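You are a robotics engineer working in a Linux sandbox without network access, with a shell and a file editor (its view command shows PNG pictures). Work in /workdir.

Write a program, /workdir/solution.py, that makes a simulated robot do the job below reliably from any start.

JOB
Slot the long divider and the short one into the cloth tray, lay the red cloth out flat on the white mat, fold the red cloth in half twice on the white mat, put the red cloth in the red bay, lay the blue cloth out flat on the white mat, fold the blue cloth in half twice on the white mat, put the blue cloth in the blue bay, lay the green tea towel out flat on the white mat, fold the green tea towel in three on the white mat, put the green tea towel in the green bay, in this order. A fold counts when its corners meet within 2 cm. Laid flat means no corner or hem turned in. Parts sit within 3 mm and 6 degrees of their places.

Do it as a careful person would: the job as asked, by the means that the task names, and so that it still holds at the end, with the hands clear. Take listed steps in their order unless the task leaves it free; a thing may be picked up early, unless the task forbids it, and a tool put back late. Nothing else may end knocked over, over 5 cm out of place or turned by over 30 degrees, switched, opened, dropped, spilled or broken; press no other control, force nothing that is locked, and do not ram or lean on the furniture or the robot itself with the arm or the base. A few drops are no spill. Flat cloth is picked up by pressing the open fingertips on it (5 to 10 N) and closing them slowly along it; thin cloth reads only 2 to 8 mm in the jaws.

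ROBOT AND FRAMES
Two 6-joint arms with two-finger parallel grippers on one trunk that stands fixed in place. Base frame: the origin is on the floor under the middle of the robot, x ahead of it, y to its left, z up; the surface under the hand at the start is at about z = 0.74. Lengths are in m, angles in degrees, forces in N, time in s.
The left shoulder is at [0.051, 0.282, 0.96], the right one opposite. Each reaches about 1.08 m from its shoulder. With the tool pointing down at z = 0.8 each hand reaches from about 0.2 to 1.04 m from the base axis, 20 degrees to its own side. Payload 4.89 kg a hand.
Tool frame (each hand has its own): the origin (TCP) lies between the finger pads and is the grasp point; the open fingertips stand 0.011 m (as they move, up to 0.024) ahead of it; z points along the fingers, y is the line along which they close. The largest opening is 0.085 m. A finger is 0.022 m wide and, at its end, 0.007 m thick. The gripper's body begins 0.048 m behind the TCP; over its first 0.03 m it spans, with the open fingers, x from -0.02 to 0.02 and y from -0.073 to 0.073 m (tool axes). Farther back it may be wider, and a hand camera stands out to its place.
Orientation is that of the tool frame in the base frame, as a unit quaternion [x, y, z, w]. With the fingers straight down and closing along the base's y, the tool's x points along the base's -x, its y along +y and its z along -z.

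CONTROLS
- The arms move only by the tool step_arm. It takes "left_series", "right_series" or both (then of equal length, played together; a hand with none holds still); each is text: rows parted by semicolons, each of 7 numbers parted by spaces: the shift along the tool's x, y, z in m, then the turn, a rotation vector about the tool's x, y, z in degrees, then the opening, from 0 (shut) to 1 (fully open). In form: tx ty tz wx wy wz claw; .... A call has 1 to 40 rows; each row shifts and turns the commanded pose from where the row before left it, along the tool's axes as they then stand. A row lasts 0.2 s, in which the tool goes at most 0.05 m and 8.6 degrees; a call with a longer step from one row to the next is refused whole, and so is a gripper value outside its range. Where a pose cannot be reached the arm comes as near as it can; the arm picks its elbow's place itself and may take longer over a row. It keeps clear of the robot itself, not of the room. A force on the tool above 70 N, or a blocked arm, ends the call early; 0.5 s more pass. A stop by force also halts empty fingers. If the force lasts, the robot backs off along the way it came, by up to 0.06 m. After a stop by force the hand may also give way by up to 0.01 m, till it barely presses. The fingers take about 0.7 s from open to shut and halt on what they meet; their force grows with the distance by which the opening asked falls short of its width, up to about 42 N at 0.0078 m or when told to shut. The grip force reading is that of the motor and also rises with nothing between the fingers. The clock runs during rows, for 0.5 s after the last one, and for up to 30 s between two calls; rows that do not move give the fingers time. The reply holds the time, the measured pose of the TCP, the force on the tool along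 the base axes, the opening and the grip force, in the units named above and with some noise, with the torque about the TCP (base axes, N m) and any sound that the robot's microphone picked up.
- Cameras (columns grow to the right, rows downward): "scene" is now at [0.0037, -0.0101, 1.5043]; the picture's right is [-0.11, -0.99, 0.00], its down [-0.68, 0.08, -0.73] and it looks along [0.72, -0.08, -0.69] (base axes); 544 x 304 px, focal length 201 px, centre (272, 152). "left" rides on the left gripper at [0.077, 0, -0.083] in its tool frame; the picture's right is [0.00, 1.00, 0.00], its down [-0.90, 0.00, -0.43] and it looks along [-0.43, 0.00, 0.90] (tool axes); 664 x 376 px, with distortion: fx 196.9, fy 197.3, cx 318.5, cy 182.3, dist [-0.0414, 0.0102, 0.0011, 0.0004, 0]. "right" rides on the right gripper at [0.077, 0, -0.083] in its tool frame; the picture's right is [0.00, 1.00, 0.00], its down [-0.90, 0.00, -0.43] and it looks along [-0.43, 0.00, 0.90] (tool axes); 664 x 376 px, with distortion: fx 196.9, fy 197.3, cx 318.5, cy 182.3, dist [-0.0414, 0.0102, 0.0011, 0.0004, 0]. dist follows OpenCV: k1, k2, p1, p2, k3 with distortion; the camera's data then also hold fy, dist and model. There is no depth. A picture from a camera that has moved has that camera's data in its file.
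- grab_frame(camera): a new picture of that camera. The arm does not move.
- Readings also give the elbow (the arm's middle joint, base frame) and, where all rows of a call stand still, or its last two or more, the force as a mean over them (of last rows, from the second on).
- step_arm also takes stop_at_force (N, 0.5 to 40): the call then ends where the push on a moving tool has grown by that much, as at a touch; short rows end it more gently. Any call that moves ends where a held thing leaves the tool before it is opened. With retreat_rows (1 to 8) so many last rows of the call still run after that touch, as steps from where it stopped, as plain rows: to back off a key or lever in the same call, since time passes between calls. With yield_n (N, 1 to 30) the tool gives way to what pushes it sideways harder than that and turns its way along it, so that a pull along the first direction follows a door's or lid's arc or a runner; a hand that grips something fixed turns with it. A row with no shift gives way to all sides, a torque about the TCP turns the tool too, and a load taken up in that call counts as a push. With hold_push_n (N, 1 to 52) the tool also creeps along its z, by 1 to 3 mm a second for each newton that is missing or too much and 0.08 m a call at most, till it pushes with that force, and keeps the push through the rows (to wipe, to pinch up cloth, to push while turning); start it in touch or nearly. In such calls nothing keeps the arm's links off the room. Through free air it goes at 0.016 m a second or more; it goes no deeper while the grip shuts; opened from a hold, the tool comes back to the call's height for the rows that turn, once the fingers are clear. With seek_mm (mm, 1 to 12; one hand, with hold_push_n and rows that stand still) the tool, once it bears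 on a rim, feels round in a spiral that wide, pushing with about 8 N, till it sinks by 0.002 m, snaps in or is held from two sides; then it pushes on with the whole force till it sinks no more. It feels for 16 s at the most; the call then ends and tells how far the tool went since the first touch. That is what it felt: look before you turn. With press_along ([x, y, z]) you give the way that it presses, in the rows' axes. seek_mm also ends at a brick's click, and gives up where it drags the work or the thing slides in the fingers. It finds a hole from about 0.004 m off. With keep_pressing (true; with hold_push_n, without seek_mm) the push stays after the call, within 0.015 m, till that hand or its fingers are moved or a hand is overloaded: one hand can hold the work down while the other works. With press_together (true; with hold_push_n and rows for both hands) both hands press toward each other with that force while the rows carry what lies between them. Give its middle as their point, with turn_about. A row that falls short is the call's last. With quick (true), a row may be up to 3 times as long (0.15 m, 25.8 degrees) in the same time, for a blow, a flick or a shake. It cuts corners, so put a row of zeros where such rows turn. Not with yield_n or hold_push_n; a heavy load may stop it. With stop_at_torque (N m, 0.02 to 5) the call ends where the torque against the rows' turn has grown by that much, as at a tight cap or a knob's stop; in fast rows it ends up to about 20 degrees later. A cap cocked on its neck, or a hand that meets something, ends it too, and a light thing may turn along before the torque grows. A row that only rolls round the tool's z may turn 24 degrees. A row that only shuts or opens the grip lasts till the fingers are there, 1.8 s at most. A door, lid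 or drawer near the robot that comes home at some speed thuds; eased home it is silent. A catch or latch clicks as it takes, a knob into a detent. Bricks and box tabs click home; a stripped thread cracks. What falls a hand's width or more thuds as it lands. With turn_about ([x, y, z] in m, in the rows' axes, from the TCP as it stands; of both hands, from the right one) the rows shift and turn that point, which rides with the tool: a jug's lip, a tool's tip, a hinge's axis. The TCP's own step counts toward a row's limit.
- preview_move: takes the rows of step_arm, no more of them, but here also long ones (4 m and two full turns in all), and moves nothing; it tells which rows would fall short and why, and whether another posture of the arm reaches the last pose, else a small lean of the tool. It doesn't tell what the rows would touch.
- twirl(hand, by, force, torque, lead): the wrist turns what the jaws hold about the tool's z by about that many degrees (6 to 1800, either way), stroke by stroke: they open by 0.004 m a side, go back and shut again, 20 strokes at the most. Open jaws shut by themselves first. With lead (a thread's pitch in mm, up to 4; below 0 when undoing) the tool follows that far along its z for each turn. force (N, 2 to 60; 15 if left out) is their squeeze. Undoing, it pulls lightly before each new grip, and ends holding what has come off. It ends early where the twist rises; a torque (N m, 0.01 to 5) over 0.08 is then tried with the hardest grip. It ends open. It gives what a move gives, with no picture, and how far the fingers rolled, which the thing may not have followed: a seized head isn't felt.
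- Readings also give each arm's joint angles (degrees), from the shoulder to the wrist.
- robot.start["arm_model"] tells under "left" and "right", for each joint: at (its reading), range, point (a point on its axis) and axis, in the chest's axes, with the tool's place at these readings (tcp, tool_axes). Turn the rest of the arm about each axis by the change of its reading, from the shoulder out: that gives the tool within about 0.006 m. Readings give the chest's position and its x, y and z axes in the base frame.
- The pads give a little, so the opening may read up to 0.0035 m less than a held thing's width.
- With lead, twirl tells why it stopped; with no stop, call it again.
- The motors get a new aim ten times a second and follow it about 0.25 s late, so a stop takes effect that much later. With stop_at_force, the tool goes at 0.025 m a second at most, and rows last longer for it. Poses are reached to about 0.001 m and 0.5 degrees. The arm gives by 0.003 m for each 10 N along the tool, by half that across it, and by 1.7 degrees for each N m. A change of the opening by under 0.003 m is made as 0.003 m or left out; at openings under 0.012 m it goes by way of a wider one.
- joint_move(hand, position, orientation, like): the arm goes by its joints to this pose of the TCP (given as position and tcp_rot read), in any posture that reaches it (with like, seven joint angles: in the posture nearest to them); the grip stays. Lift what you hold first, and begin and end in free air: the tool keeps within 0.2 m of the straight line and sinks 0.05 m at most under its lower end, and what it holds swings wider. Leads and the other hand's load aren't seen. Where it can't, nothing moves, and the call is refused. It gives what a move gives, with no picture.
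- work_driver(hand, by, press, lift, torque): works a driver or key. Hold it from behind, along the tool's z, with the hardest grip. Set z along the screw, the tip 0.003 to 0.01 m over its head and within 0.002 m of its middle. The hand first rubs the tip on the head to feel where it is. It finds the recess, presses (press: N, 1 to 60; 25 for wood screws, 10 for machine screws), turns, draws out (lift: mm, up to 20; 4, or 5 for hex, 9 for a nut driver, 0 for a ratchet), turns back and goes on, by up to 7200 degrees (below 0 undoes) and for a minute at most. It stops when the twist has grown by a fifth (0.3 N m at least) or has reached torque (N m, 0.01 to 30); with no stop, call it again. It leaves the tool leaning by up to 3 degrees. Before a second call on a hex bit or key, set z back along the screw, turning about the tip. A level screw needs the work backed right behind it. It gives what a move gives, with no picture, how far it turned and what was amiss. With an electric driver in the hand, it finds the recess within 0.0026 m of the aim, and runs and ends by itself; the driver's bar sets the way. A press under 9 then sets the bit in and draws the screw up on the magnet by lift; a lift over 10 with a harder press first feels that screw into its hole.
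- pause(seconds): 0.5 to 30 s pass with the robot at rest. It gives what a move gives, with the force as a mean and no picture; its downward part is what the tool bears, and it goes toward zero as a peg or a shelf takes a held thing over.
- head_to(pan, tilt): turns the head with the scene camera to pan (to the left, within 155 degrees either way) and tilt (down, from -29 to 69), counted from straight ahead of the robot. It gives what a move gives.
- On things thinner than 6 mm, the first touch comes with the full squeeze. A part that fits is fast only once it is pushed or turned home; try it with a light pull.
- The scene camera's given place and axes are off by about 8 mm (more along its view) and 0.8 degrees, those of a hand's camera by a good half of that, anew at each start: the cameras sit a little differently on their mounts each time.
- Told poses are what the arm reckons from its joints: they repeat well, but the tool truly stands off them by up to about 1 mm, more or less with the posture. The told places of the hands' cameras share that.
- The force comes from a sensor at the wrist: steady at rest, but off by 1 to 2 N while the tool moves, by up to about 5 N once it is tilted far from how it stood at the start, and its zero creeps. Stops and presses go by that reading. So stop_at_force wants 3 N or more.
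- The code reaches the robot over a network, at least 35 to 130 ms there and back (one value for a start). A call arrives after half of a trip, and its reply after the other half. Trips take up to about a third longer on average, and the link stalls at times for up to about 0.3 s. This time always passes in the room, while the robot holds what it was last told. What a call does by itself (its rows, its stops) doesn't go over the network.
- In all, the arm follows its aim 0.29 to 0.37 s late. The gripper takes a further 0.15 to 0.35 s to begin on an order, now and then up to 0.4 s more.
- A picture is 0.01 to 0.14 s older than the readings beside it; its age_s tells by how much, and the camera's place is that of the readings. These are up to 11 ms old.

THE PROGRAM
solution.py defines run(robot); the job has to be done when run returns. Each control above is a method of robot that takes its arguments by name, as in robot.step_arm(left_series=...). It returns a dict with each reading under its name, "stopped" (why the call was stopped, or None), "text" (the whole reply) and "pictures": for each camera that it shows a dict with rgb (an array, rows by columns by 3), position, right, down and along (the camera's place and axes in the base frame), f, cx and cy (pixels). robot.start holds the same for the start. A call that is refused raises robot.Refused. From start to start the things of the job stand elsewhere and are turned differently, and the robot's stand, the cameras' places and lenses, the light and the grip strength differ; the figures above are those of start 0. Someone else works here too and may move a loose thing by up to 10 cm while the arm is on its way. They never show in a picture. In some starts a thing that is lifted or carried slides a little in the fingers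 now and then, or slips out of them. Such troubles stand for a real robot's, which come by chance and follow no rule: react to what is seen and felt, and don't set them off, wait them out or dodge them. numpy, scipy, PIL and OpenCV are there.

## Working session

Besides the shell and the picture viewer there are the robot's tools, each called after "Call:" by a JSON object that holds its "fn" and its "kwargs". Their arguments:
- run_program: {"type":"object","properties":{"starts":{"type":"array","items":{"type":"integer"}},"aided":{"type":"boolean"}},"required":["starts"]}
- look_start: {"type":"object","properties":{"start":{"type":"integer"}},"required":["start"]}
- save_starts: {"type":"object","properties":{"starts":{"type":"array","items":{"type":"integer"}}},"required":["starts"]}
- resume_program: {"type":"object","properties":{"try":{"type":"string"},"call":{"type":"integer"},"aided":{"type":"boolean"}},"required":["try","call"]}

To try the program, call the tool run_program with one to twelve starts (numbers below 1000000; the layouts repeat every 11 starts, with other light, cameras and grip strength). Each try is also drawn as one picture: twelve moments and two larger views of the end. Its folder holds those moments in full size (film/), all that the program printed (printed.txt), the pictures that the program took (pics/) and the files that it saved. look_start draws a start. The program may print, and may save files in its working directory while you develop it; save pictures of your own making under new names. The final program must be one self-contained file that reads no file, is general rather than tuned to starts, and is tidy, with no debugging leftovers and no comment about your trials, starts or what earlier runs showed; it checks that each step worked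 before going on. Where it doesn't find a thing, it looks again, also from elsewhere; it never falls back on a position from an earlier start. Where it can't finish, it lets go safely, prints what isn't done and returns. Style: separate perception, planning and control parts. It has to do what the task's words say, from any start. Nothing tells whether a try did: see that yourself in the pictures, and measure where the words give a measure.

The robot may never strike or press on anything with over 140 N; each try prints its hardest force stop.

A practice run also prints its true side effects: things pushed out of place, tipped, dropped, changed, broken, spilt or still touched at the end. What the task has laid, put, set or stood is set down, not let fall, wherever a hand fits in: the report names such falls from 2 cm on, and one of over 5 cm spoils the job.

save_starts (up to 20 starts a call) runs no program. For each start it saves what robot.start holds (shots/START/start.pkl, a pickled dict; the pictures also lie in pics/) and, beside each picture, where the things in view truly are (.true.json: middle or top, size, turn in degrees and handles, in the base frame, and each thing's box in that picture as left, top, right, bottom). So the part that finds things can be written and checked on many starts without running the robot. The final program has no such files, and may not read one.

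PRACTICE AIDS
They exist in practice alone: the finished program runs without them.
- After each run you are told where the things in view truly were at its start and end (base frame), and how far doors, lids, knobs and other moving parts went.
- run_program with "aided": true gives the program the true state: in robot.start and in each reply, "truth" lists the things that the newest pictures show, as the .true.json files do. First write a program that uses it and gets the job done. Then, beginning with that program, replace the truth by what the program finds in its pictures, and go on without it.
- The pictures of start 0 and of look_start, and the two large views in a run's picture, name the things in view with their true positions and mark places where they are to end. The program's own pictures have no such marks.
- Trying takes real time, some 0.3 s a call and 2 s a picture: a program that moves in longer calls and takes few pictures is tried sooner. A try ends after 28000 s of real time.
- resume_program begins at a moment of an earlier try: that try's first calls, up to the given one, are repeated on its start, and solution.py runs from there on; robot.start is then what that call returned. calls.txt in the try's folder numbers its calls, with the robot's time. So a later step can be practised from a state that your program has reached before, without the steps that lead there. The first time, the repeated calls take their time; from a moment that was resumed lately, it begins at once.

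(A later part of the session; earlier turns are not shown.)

```bash
cd /workdir; wc -l dev/p[0-9]*.py dev/dbg.py dev/x11.py; cat dev/p4c_parts.py
```

```text
    22 dev/p0_head.py
   150 dev/p1_geom.py
    86 dev/p2_cam.py
   160 dev/p2b_cloth.py
   139 dev/p2c_bench.py
   241 dev/p2d_parts.py
   121 dev/p3_plan.py
   179 dev/p3a_parts.py
   251 dev/p3b_cloth.py
    95 dev/p4_ctl.py
    86 dev/p4b_mover.py
   269 dev/p4c_parts.py
   107 dev/p5_cloth.py
    40 dev/dbg.py
    30 dev/x11.py
  1976 total


class DividerHandler:
    """Finds the dividers, picks them up, passes them to the right hand and slots them into the tray."""

    def __init__(self, hands, mover, bench):
        self.hands, self.mover, self.bench = hands, mover, bench
        self.reach = mover.reach
        self.planner = DividerPlanner(self.reach, bench)
        self.tray = Pose(at_height(bench.mat + turn(UP, bench.yaw)[:2, :2] @ [0.03, -0.37], TABLE_Z), turn(UP, bench.yaw))
        self.grip = None            # how the divider in work is held
        self.last_seen = {}         # where each divider was when a hand last had it
        self.stands = []            # where dividers stood in a stand, which looks much like one lying down

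    def note(self, tag, *things):
        pass

    def look_at_face(self, side, pose, askew=0.0, **how):
        facing = wrap(bearing(pose.R[:, 0]) + 90, 180)
        return self.mover.look_at(side, pose.p, [facing + askew + k for k in (0, 15, -15, 30, -30, 50, -50)], **how)

    def look_at_tray(self, colours, bearings=(-35, 40)):
        """Updates the tray's pose from the labels of these colours; returns the pictures."""
        pictures = []
        for yaw, distance in [(yaw, 0.24) for yaw in bearings] + [(0, 0.36), (70, 0.3), (-70, 0.3)]:
            pictures += self.mover.look_at("right", self.tray.p, [yaw, yaw - 15, yaw + 15], distance=distance, steepness=72)
            tray = len(pictures) >= len(bearings) and find_tray(pictures, self.tray, colours)
            if tray:
                self.tray = tray
                return pictures
        raise Setback("the tray was not found")

    def search(self, divider, middle, lying):
        """The pose of a divider near a place, seen first from afar and then from close by, or None."""
        side = SIDES[bool(lying and middle[1] < self.bench.mat[1] + 0.05)]
        self.mover.rest(other_side(side))
        pictures = [p for yaw in (-25, 20) for p in self.mover.look_at(side, middle, [yaw, yaw - 20, yaw + 20], distance=0.4,
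                                                                       steepness=65 if lying else 50)]
        tried = list(self.stands) if lying else []
        for rough, _ in pictures and find_divider(pictures, divider, middle, 0.25, lying):
            if all(length((rough.p - place)[:2]) > 0.05 for place in tried):
                tried.append(rough.p)
                close = self.look_at_face(side, rough, 20, steepness=42) + self.look_at_face(side, rough, -20, steepness=80 if lying else 66)
                for pose, sure in close and find_divider(close, divider, rough.p, 0.12, lying):
                    if sure:
                        return ribs_down(close, divider, pose) if lying else pose
        return None

    def locate(self, divider):
        """The pose of a divider that is in no hand."""
        places = [(at_height(self.bench.mat + shift, TABLE_Z), lying) for lying in (False, True)
                  for shift in ([0.27, 0.25], [0.05, 0.0], [0.2, 0.45], [0.2, -0.3])]
        if divider.name in self.last_seen:
            pose = self.search(divider, at_height(self.last_seen[divider.name], TABLE_Z), lying=True)
            if pose or self.seated(divider):
                return pose or self.tray @ divider.seat
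        for middle, lying in places:
            pose = self.search(divider, middle, lying)
            if pose:
                return pose
        raise Setback(f"the {divider.name} was not found")

    def has_hold(self, grip):
        low, high = (0.04, 0.055) if grip.on_edges else (0.0008, 0.006)
        return low < self.hands.opening(grip.side) < high

    def held_pose(self):
        return self.hands.pose(self.grip.side) @ self.grip.tool.inverse()

    def check_hold(self, divider):
        self.last_seen[divider.name] = self.held_pose().p
        if not self.has_hold(self.grip):
            raise Setback(f"the {self.grip.side} hand does not hold the {divider.name}")

    def close_on(self, divider, grip, seen, held):
        """Brings the open fingers over the top edge of a divider that is seen at one pose and shuts them for holding it at another."""
        hands, side, tool = self.hands, grip.side, held @ grip.tool
        claw = side + "_claw"
        self.mover.go({side: tool.backed(0.07)}, settle=True, **{claw: 1.0})
        if not top_edge_shows(hands.look(side), divider, seen):
            raise Setback(f"the {divider.name} is no longer where it was")
        hands.move({claw: 0.36}, {side: tool.backed(0.034)}, dict(rows=2))
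        if hands.move({side: tool.backed(-0.002)}, stop_at_force=5):
            hands.move({side: tool.backed(0.07)})
            raise Setback(f"the fingers met something on their way to the {divider.name}")
        hands.move({side: tool, claw: 0.15, "rows": 5}, dict(rows=3))
        self.note("half shut", divider, held)
        hands.move({claw: 0.0})
        self.note("shut", divider, held)

    def carry(self, divider, tools, speed=0.14):
        stopped = self.hands.move(*[{self.grip.side: tool, "speed": speed} for tool in tools], dict(rows=2))
        self.check_hold(divider)
        if stopped:
            raise Setback(f"carrying the {divider.name} was cut short: {stopped}")

    def measure(self, divider):
        """Corrects the grip by what the other hand's camera sees."""
        grip, pose, pictures = self.grip, self.held_pose(), []
        spread = [0.01, 0.005, 0, 5, 0, 6] if grip.on_edges else [0.01, 0, 0.01, 0, 6, 0]
        for askew in (0, 25, -25, 50, -50):
            pictures += self.look_at_face(other_side(grip.side), pose, askew, distance=0.2, steepness=75 if grip.on_edges else 45)
            self.check_hold(divider)
            seen, agree = fit_pose(pictures[-2:], [divider.panel], pose, spread, (0.03, 0.012, 0.006, 0.003, 0.002))
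            self.note("measured", divider, seen, agree)
            if np.fmax(agree[1], agree[3]) > 0.6 and agree[2] > 0.6 and len(pictures) > grip.on_edges:
                self.grip = Grip(grip.side, seen.inverse() @ self.hands.pose(grip.side))
                return
        raise Setback(f"the {divider.name} is not to be seen in the hand")

    def pick_standing(self, divider, pose):
        in_stand = pose.p[2] > TABLE_Z + (PLATE_HEIGHT + STAND_FLOOR) / 2 and length(pose.p - self.tray.p) > TRAY_HALF
        grip, poses = self.planner.pick(divider, pose, in_stand)
        self.stands += [pose.p] * bool(in_stand)
        self.mover.rest(other_side(grip.side))
        self.close_on(divider, grip, pose, poses[0])
        self.grip = grip
        self.check_hold(divider)
        self.carry(divider, [pose @ grip.tool for pose in poses[1:3]], speed=0.04)
        self.carry(divider, [poses[3] @ grip.tool])

    def pick_lying(self, divider, pose):
        """Takes a lying divider by its edges; where the fingers cannot get round it, only draws it to a freer place."""
        hands, plan = self.hands, self.planner.pick_lying(divider, pose, self.tray)
        self.last_seen[divider.name] = pose.p
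        if plan is None:
            side, tool, shift = self.planner.draw_free(divider, pose, self.tray)
            push = self.mover.touch({side: tool}, 0.0, slack=0.012)[side]
            hands.nudge({side: [((push - 5) / ARM_STIFFNESS * UP, 0.0)] + [(shift / 12, 0.0)] * 12 + [(0.04 * UP, 0.0)]})
            return
        side, tool = plan
        push = self.mover.touch({side: tool}, EDGE_CLAW)[side]
        claws = np.linspace(EDGE_CLAW, PLATE_HEIGHT / MAX_OPENING, 5)
        rises = np.diff(finger_reach(claws)) + push / ARM_STIFFNESS / 4
        hands.nudge({side: [(rise * UP, claw) for rise, claw in zip(rises, claws[1:])] + [(0 * UP, 0.45), (0 * UP, 0.0)]})
        self.grip = Grip(side, pose.inverse() @ hands.pose(side))
        self.note("edges", divider, pose)
        self.check_hold(divider)
        self.carry(divider, [pose @ self.grip.tool for pose in self.planner.lifted(self.grip, pose)], speed=0.06)

    def hand_over(self, divider):
        """Passes the divider to the other hand."""
        giver = self.grip.side
        self.mover.rest(other_side(giver))
        for _ in range(3):
            plan = self.planner.handover(divider, self.grip, self.held_pose())
            if plan is None:
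                raise Setback(f"the {divider.name} cannot be passed on")
            way, take = plan
            self.carry(divider, way)
            expected = self.held_pose()
            self.measure(divider)
            if length(expected.p - self.held_pose().p) < 0.012:
                break
        self.close_on(divider, take, self.held_pose(), self.held_pose())
        if not self.has_hold(take):
            raise Setback(f"the {take.side} hand missed the {divider.name}")
        self.hands.move({giver + "_claw": self.hands.opening(giver) / MAX_OPENING + 0.35}, {giver: self.hands.pose(giver).backed(0.07)})
        self.grip = take

    def feel_down(self, divider, aim):
        """Lowers the divider past the rim step by step; returns None if it is in, else the end (1 or -1; 0 for both) that met something."""
        hands, side = self.hands, self.grip.side
        for height in (0.037, 0.036):
            self.carry(divider, [aim.raised(height) @ self.grip.tool], speed=0.05)
        self.note("over", divider, self.held_pose())
        force, torque = hands.force(side), hands.torque(side)
        for height in (0.031, 0.029, 0.027, 0.024, 0.02):
            hands.nudge({side: [((aim.p[2] + height - self.held_pose().p[2]) * UP, 0.0)] + [(0 * UP, 0.0)] * 3})
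            push, twist = (hands.force(side) - force)[2], (hands.torque(side) - torque) @ aim.R[:, 1]
            self.note("step", divider, self.held_pose(), height, push, twist)
            if push > 5 or abs(twist) > 0.14:
                return -np.sign(twist) * (abs(twist) > 0.03 * push)
        return None

    def insert(self, divider):
        """Brings the divider over its slots, lowers it into them, trying beside its aim where it meets the rim, and lets go."""
        hands, side = self.hands, self.grip.side
        self.mover.rest(other_side(side))
        for _ in range(3):
            way, seat = self.planner.to_seat(divider, self.grip, self.held_pose(), self.tray)
            self.carry(divider, way)
            pictures = [hands.look(side)]
            if tray_is_at(pictures[0], self.tray):
                break
            self.note("tray moved", divider, self.held_pose())
            self.carry(divider, [hands.pose(side).shifted([-0.04, 0.05, 0.04])])
            self.tray = find_tray(pictures + [hands.look(side)], self.tray, list(BAYS)) or self.tray
        along = 0.0
        for aside in (0.0, 0.0, 0.0, 0.0025, 0.0025, -0.0025, -0.0025):
            aim = seat.shifted(seat.R @ [along, aside, 0])
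            end = self.feel_down(divider, aim)
            if end is None:
                break
            along -= 0.0015 * end
        else:
            raise Setback(f"the {divider.name} does not find its slots")
        hands.nudge({side: [(-0.002 * UP, 0.0)] * 14}, stop_at_force=10)
        self.check_hold(divider)
        self.note("down", divider, self.held_pose())
        if self.held_pose().p[2] - seat.p[2] > 0.004:
            raise Setback(f"the {divider.name} sticks in its slots")
        hands.move({side + "_claw": 0.3}, {side: hands.pose(side).raised(0.08)})
        self.grip = None

    def seated(self, divider):
        """Whether the divider is seen to stand at its seat."""
        facing = wrap(bearing((self.tray @ divider.seat).R[:, 1]), 180)
        pictures = self.look_at_tray(list(BAYS), (-35, 40) if abs(facing) < 45 else (-70, 70))
        return stands_at(pictures, divider, self.tray @ divider.seat)

    def regroup(self):
        """After a setback, lifts the hands clear; a hand that still holds the divider keeps it."""
        hands = self.hands
        self.grip = self.grip if self.grip and self.has_hold(self.grip) else None
        for side in SIDES:
            pose, keeps = hands.pose(side), self.grip and self.grip.side == side
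            if not keeps:
                hands.move({side + "_claw": max(hands.claw[side], hands.opening(side) / MAX_OPENING + 0.3)}, {side: pose.backed(0.05)})
            elif self.held_pose().p[2] < CARRY_Z - 0.01:
                hands.move({side: pose.raised(CARRY_Z - self.held_pose().p[2]), "speed": 0.06})

    def show(self, divider):
        """Brings the held divider upright over the mat, where the other hand's camera sees its face."""
        pose = self.held_pose()
        if length(pose.p - self.planner.meeting) > 0.13 or abs(pose.R[0, 1]) < 0.85:
            self.mover.rest(other_side(self.grip.side))
            self.carry(divider, self.planner.to_mat(self.grip, pose))

    def advance(self, divider):
        """Takes the next step with a divider; returns whether it is now in its slots."""
        if self.grip is None:
            pose = self.locate(divider)
            self.note("located", divider, pose)
            (self.pick_standing if abs(pose.R[2, 2]) > 0.8 else self.pick_lying)(divider, pose)
        elif not self.grip.suits_slotting():
            self.hand_over(divider)
        else:
            self.show(divider)
            self.measure(divider)
            if self.grip.suits_slotting():
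                self.insert(divider)
                return self.seated(divider)
        return False

    def put_down(self):
        """Sets a divider that is still held down on the mat."""
        if self.grip:
            hands, side = self.hands, self.grip.side
            self.mover.rest(other_side(side))
            hands.move(*[{side: tool, "speed": 0.14} for tool in self.planner.to_mat(self.grip, self.held_pose())])
            hands.move({side: hands.pose(side).raised(TABLE_Z - CARRY_Z)}, stop_at_force=4)
            hands.move({side + "_claw": 1.0}, {side: hands.pose(side).backed(0.08)})
            self.grip = None

    def slot(self, divider):
        """Slots one divider into the tray."""
        trouble = Setback(f"the {divider.name} is not seen in its slots")
        self.look_at_tray(list(BAYS), (0, 80, -80))
        for _ in range(18):
            try:
                if self.advance(divider):
                    return
            except Setback as setback:
                trouble = setback
                self.note("setback", divider, self.tray, setback)
                self.regroup()
        self.put_down()
        raise trouble
```

```bash
cd /workdir; cat dev/p2d_parts.py; cat dev/x11.py; cat dev/dbg.py
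```

```text
# --- Tray and dividers ---------------------------------------------------------------

PLATE_HEIGHT, PLATE_THICKNESS = 0.05, 0.003
TRAY_FLOOR, TRAY_RIM, STAND_FLOOR = 0.004, 0.035, 0.006     # heights over the table
TRAY_HALF = 0.16            # from the tray's middle to its walls
LABEL_SIZE = (0.040, 0.110)
BAYS = {"red": (-0.0775, 0.08), "blue": (-0.0775, -0.08), "green": (0.0815, 0.0)}   # a label lies in each bay's middle


@dataclass
class Panel:
    """A flat rectangle of a thing, by its corners in the thing's own frame; its colour may also be "dark"."""
    corners: np.ndarray
    colour: str
    thickness: float = 0.0

    def points(self, along, across):
        """A raster on the panel; along and across run from -1 to 1 between its edges."""
        a, b, _, d = self.corners
        return (b + d) / 2 + np.reshape(along, (1, -1, 1)) * (a - b) / 2 + np.reshape(across, (-1, 1, 1)) * (a - d) / 2


@dataclass
class Divider:
    """A plate whose x runs along it and whose z is up; seat is its place in the frame of the tray's floor."""
    name: str
    length: float
    seat: Pose

    @property
    def panel(self):
        signs = np.array([[1, 0, 1], [-1, 0, 1], [-1, 0, -1], [1, 0, -1]])
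        return Panel(signs * [self.length / 2, 0, PLATE_HEIGHT / 2], "dark", PLATE_THICKNESS)


DIVIDERS = (Divider("long divider", 0.314, Pose(np.array([0.004, 0, 0.025]), turn(UP, 90))),
            Divider("short divider", 0.158, Pose(np.array([-0.0773, 0, 0.025]), np.eye(3))))


def label(colour):
    signs = np.array([[1, 1, 0], [-1, 1, 0], [-1, -1, 0], [1, -1, 0]])
    return Panel(at_height(BAYS[colour], 0) + signs * at_height(LABEL_SIZE, 0) / 2, colour)


def clear_of_fingers(picture):
    """The part of a hand's picture that its own open fingers leave free, whatever it shows."""
    rows, columns = np.indices(picture.rgb.shape[:2])
    aside, down = abs(columns - picture.centre[0]) / picture.focal[0], (rows - picture.centre[1]) / picture.focal[1]
    return (down < 0.08) | ((down < 0.58) & ((aside < 0.18 + 0.5 * down) | (aside > 0.5 + 1.2 * down)))


def shade(picture):
    """How far each pixel is from black; a tint counts as brightness."""
    rgb = cv2.GaussianBlur(picture.rgb, (0, 0), 0.6)
    return np.where(clear_of_fingers(picture), 2.5 * rgb.max(axis=2) - 1.5 * rgb.min(axis=2) + 4, np.nan)


def likeness(picture, panel, pose):
    """An image that is near 1 where the picture shows the panel's colour, less elsewhere and nan where it is hidden."""
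    if panel.colour != "dark":
        return np.where(clear_of_fingers(picture), np.clip(colour_score(picture.rgb, panel.colour) / 3.5, 0, 1), np.nan)
    levels = shade(picture)
    face = picture.sample(levels, pose @ panel.points(np.linspace(-0.8, 0.8, 25), np.linspace(-0.7, 0.7, 7)), np.nan)
    return 1.5 - 0.5 * levels / (np.nanpercentile(face, 40) if np.isfinite(face).any() else np.nan)


def sight_edge(picture, image, a, b, centre, search):
    """Rays to where the image falls off going outward over the edge from a to b, and how many places were in view."""
    along = unit(b - a)
    spots = a + np.arange(0.007, length(b - a) - 0.006, 0.006)[:, None] * along
    outward = unit(np.cross(along, spots - picture.pose.p))
    outward *= np.sign(outward[0] @ (a - centre))
    step = length(centre - picture.pose.p) / picture.focal[0] / 3
    count = int(search / step) + 8
    points = spots[:, None] + outward[:, None] * (np.arange(-count, count + 1) * step)[None, :, None]
    profiles = np.mean([picture.sample(image, points + shift * along, np.nan) for shift in (-0.002, 0, 0.002)], axis=0)
    falls = -ndimage.gaussian_filter1d(profiles, 2.0, axis=1, order=1)
    found, shown = [], np.isfinite(profiles[:, count - 7:count + 8]).all(axis=1)
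    for k in np.flatnonzero(shown):
        profile, fall = profiles[k], np.nan_to_num(falls[k])
        inside, outside = np.roll(profile, 6), np.roll(profile, -6)
        fits = (inside > 0.55) & (inside - outside > 0.14) & (fall > np.maximum(np.roll(fall, 1), 0)) & (fall >= np.roll(fall, -1))
        fits[:7] = fits[-7:] = False
        if fits.any():
            index = int(np.argmax(fits * fall / (1 + (np.arange(len(fall)) / count - 1) ** 2)))
            found.append(unit(spots[k] + outward[k] * (peak_near(fall, index) - count) * step - picture.pose.p))
    return np.array(found), int(shown.sum())


def fit_pose(pictures, panels, pose, spread, searches=(0.012, 0.006, 0.003, 0.002)):
    """Moves a thing's pose until its panels' edges meet those in the pictures.

    spread tells how far it may shift along and turn about its own axes. Returns the pose and, for each edge,
    the share of its places in view that agree, which is nan where no picture shows it.
    """
    edges = [(panel, k) for panel in panels for k in range(4)]
    spread, x = np.r_[spread, 0.0005], np.zeros(7)       # the last number is how far blur swells the panels

    def moved(x):
        return pose @ small_pose(x * spread)

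    def placed(edge, x):
        panel, k = edges[edge]
        corners = moved(x) @ panel.corners
        return corners[k], corners[(k + 1) % 4], corners.mean(axis=0), panel

    def misses(sighting, x):
        edge, eye, rays = sighting
        a, b, centre, panel = placed(edge, x)
        outward = unit(np.cross(b - a, rays))
        outward *= np.sign(outward[0] @ (a - centre))
        return outward @ (a - eye) + x[6] * spread[6] + panel.thickness / 2 * abs(outward @ unit(np.cross(b - a, centre - a)))

    for search in searches:
        sightings, shown = [], np.zeros(len(edges))
        for picture, (number, panel) in itertools.product(pictures, enumerate(panels)):
            image = likeness(picture, panel, moved(x))
            for edge in range(4 * number, 4 * number + 4):
                rays, count = sight_edge(picture, image, *placed(edge, x)[:3], search + panel.thickness / 2)
                shown[edge] += count
                sightings += [(edge, picture.pose.p, rays)] * (len(rays) > 0)
        if not sightings:
            return pose, np.where(shown > 2, 0.0, np.nan)
        x = optimize.least_squares(lambda x: np.concatenate([misses(s, x) / (search / 4) for s in sightings] + [x]),
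                                   x, loss="soft_l1", max_nfev=25).x
    agree = np.zeros(len(edges))
    for sighting in sightings:
        agree[sighting[0]] += (abs(misses(sighting, x)) < 0.0018).sum()
    return moved(x), np.where(shown > 2, agree / np.maximum(shown, 1), np.nan)


def best_matches(layers, grid, shapes, yaws, count=1):
    """(place, yaw) of the best matches of a pattern on a grid; shapes gives its weights, a function of x and y, for each layer."""
    cells, found = Grid((0.0, 0.0), 60.5 * grid.cell, grid.cell).points(0.0)[..., :2] + grid.cell / 2, []
    for yaw in yaws:
        x, y = np.moveaxis(cells @ turn(UP, yaw)[:2, :2], -1, 0)
        score = sum(cv2.filter2D(layer.astype(np.float32), -1, shape(x, y).astype(np.float32), borderType=cv2.BORDER_CONSTANT)
                    for layer, shape in zip(layers, shapes))
        for _ in range(count):
            _, top, _, pixel = cv2.minMaxLoc(score)
            found.append((top, grid.to_world(pixel), yaw))
            cv2.circle(score, pixel, int(0.015 / grid.cell), -1.0, -1)
    matches = []
    for _, place, yaw in sorted(found, key=lambda match: -match[0]):
        if all(length(place - other) > 0.015 or abs(wrap(yaw - was, 180)) > 12 for other, was in matches):
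            matches.append((place, yaw))
    return matches[:count]


def evenly(mask):
    return mask / max(mask.sum(), 1)


def find_tray(pictures, near, colours):
    """The pose of the tray's floor from the labels of these colours, or None."""
    grid, z = Grid(near.p, 0.27, 0.003), TABLE_Z + TRAY_FLOOR
    layers = [np.clip(colour_map(pictures, colour, grid, z)[0], 0, 2) for colour in colours]

    def shape(middle):
        def weights(x, y):
            beyond = np.maximum(abs(x - middle[0]) - LABEL_SIZE[0] / 2, abs(y - middle[1]) - LABEL_SIZE[1] / 2)
            return evenly(beyond < 0) - evenly((beyond > 0) & (beyond < 0.015))
        return weights

    (place, yaw), = best_matches(layers, grid, [shape(BAYS[c]) for c in colours], bearing(near.R[:, 0]) + np.arange(-30, 31, 3))
    pose, agree = fit_pose(pictures, [label(c) for c in colours], Pose(at_height(place, z), turn(UP, yaw)),
                           [0.01, 0.01, 0.001, 0, 0, 3], (0.005, 0.003, 0.002))
    return Pose(at_height(pose.p, z), turn(UP, bearing(pose.R[:, 0]))) if (agree > 0.6).sum() > 2 * len(colours) else None


def tray_is_at(picture, tray):
    """Whether the labels that a picture shows lie where this pose of the tray has them."""
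    seen, agree = fit_pose([picture], [label(c) for c in BAYS], tray, [0.005, 0.005, 0, 0, 0, 2], (0.004, 0.002))
    return (agree > 0.6).sum() >= 4 and length(seen.p - tray.p) < 0.003 and seen.angle_to(tray) < 1.2


def divider_guesses(pictures, divider, near, half, lying):
    """Rough poses for a standing or a lying divider within half of a place."""
    grid, end = Grid(near, half + divider.length / 2, 0.003), divider.length / 2
    images = [np.clip((135 - shade(p)) / 55, 0, 1) for p in pictures]

    def dark_at(heights):
        samples = np.array([p.sample(image, grid.points(TABLE_Z + z), np.nan) for p, image in zip(pictures, images) for z in heights])
        return np.nansum(samples, axis=0) / (np.isfinite(samples).sum(axis=0) + 0.2 * len(heights))

    def band(x, y, along, across):
        return evenly((abs(x) >= along[0]) & (abs(x) < along[1]) & (abs(y) >= across[0]) & (abs(y) < across[1]))

    def plate(width):
        return lambda x, y: band(x, y, (0, end), (0, width)) - 0.6 * band(x, y, (end + 0.004, end + 0.022), (0, width))

    if lying:
        layers = [dark_at((0.008,))] * 2
        shapes = [plate(0.02), lambda x, y: -0.8 * band(x, y, (0, end), (0.029, 0.045))]
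    else:
        layers = [dark_at((0.024, 0.034, 0.044)), dark_at((0.062, 0.068))]
        shapes = [plate(0.003), lambda x, y: -0.7 * band(x, y, (0, end), (0, 0.003))]
    return [Pose(at_height(place, TABLE_Z + (0.008 if lying else 0.028)), turn(UP, yaw) @ turn([1, 0, 0], 90 * lying))
            for place, yaw in best_matches(layers, grid, shapes, np.arange(0, 180, 3), count=3)]


def find_divider(pictures, divider, near, half, lying):
    """The poses that fit a divider's edges, the best first, each with whether it is beyond doubt."""
    fits = []
    for guess in divider_guesses(pictures, divider, near, half, lying):
        spread = [0.01, 0.01, 0.01, 12, 3, 5] if lying else [0.01, 0.01, 0.003, 0, 0, 3]
        pose, agree = fit_pose(pictures, [divider.panel], guess, spread)
        top, foot, ends = np.nan_to_num([agree[0], agree[2], np.fmin(agree[1], agree[3])])
        sure = ends > 0.25 and (min(top, foot) > 0.45 if lying else top > 0.6 and abs(pose.p[2] - guess.p[2]) < 0.009)
        fits.append((top + foot + np.nansum(agree[1::2]) + sure, pose, sure))
    return [(pose, sure) for score, pose, sure in sorted(fits, key=lambda fit: -fit[0]) if score > 0.6]


def ribs_down(pictures, divider, pose):
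    """A lying divider's pose, turned so that the ribs at its middle, if it has any, are at its foot."""
    def unevenness(across):
        points = pose @ divider.panel.points(np.linspace(-0.1, 0.1, 33), across)
        return np.nansum([np.nan_to_num(p.sample(shade(p), points, np.nan).std(axis=1)) for p in pictures])

    heights = np.linspace(0.35, 0.8, 6)
    return pose if unevenness(-heights) >= unevenness(heights) else pose @ Pose(np.zeros(3), turn([0, 1, 0], 180))


def top_edge_shows(picture, divider, pose):
    """Whether a picture from close by shows a divider's dark edge where this pose has it."""
    line = pose @ divider.panel.points(np.linspace(-0.9, 0.9, 40), [0.9])
    levels = np.array([picture.sample(shade(picture), line + k * pose.R[:, 1], np.nan)[0] for k in (-0.003, 0, 0.003)]).min(axis=0)
    return (levels > 130).sum() <= 0.2 * np.isfinite(levels).sum()


def stands_at(pictures, divider, pose):
    """Whether all of a divider's face shows darker at this pose than the tray's floor round about."""
    ratios = []
    for picture in pictures:
        face, beyond = (picture.sample(shade(picture), pose @ divider.panel.points(np.linspace(-0.8, 0.8, 30), across), np.nan)
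                        for across in (np.linspace(-0.5, 0.6, 5), np.r_[-3:-1.6:4j, 1.6:3:4j]))
        if np.isfinite(face).mean() > 0.5:
            ratios.append(np.nanpercentile(face, 80) / np.nanpercentile(beyond, 70))
    return bool(ratios) and min(ratios) < 0.72
import os

def dnote(self,tag,D,pose,*rest):
    t=truth(D.name); ev(tag,divider=D.name,pose=(pose.p,pose.R)); st=truth('divider stand'); tr=truth('cloth tray')
    err='' if t is None else f"err {(pose.R.T@(pose.p-t['centre'])*1000).round(1)} yaw {wrap(bearing(pose.R[:,0])-t['yaw'],180):.1f} pitch {np.degrees(pose.R[2,0]):.1f} up {pose.R[2,2]:.2f} true {t['centre']} {t['yaw']} {t.get('tilt')}"
    log('    *',tag,D.name,pose.p,err,*[round(r,3) if isinstance(r,float) else r for r in rest],*(['| stand',st and (st['centre'],st['yaw'],st['tilt']),'tray',tr and (tr['centre'],tr['yaw']),self.tray.p,round(bearing(self.tray.R[:,0]),2)] if tag in('located','over','tray moved','shut') else []))
DividerHandler.note=dnote
_carry0=DividerHandler.carry; _DROP={}
def _carry(self,D,tools,speed=0.14):
    if len(tools)>2 and D.name in _DROP:
        _DROP[D.name][0]-=1
        if _DROP[D.name][0]<0:
            share=_DROP.pop(D.name)[1]; _carry0(self,D,tools[:max(1,int(len(tools)*share))],speed); c=self.grip.side+'_claw'
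            log('  FORCED DROP'); self.hands.move({c:0.3},dict(rows=3),{c:0.0}); self.check_hold(D)
    _carry0(self,D,tools,speed)
DividerHandler.carry=_carry
def run(robot):
    global END_IN,END_DEPTH
    try:
        H=Hands(robot); _H[0]=H; st=robot.start
        reach=Reach({h:ArmModel(st['arm_model'][h],np.array(st['chest position'])) for h in SIDES}); M=Mover(H,reach)
        b=survey(H,M); log('  survey',b,truth('white mat'))
        P=DividerHandler(H,M,b); log(os.getcwd()); rng=np.random.default_rng(int(st['pictures']['left']['rgb'].sum()))
        for D in DIVIDERS: _DROP[D.name]=[int(rng.integers(2)),rng.uniform(0.3,1.0)]
        if rng.random()<0.5: END_IN,END_DEPTH=0.028,0.019
        log('  variant',END_IN,_DROP)
        for D in DIVIDERS: P.slot(D); log('   result',D.name,truth(D.name))
        M.rest(*SIDES); H.look('scene')
    except Exception: log(traceback.format_exc()); H.look('left'); H.look('right'); H.look('scene')
    log('real',time.time()-_T0)

# ---- development only ----
import time, pickle, traceback
np.set_printoptions(precision=3,suppress=True,linewidth=200)
_LOG=[None]; _N=[0]; _T0=time.time(); _H=[None]
def log(*a):
    if _LOG[0] is None: _LOG[0]=open('log.txt','w')
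    print(*a,file=_LOG[0],flush=True)
_call0=Hands.call
_ARMS={}
def _gap(H):
    if not _ARMS: _ARMS.update({h:ArmModel(H.robot.start['arm_model'][h],np.array(H.robot.start['chest position'])) for h in SIDES})
    a,b=(_ARMS[h].posture(H.pose(h)) for h in SIDES); d=np.linalg.norm(a.balls[:,None]-b.balls[None],axis=2)-a.radii[:,None]-b.radii[None]
    return f"GAP {d.min():.3f} {tuple(int(i) for i in np.unravel_index(d.argmin(),d.shape))}" if d.min()<0.04 else ''
_EV=[None]
def ev(kind,**k):
    if _EV[0] is None: _EV[0]=open('events.pkl','wb')
    pickle.dump(dict(k,ev=kind,n=_N[0],poses={h:(p.p,p.R) for h,p in _H[0].poses().items()},open={h:_H[0].opening(h) for h in SIDES},truth=_H[0].state.get('truth')),_EV[0]); _EV[0].flush()
def _call(self,control,**k):
    _H[0]=self
    t=time.time(); c=self.state['clock']; r=_call0(self,control,**k); _N[0]+=1
    s=self.state
    extra=[l for l in r['text'].split('\n') if not l.startswith(('clock','left_','right_','chest','head','left joints','right joints','taken','hardest','stops so'))]
    log(f"[{_N[0]}] {control} {k.get('camera','')} {time.time()-t:.0f}s t={s['clock']}",
        *[f"{h[0]}:{np.array(s[h+'_position'])} o={s[h+'_opening']} F={s[h+'_force']}" for h in SIDES if h+'_series' in k],' | '.join(extra)[:230],_gap(self))
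    if control=='grab_frame':
        d=dict(r['pictures'][k['camera']]); rgb=d.pop('rgb')
        cv2.imwrite(f"g{_N[0]:04d}_{k['camera']}.png",rgb[...,::-1])
        m=self.mount.get(k['camera'])
        pickle.dump(dict(cam=d,truth=r.get('truth'),mount=None if m is None else (m.p,m.R),state={a:b for a,b in s.items() if a.startswith(SIDES)}),open(f"g{_N[0]:04d}_{k['camera']}.pkl",'wb'))
    return r
Hands.call=_call
def truth(name):
    for t in _H[0].state.get('truth') or []:
        if t['name'].startswith(name) and 'bay' not in t['name'].replace(name,'') and 'gun' not in t['name']: return t
def show(name,tag=''):
    t=truth(name); ev(tag,colour=name)
    if t is None: return
    c=np.array(t['own_corners']); log('    *',tag,name,'open',t['lies_open'],c.tolist(),'sides',np.linalg.norm(c-np.roll(c,-1,0),axis=1),'top',t['top_z'])
    return c
```

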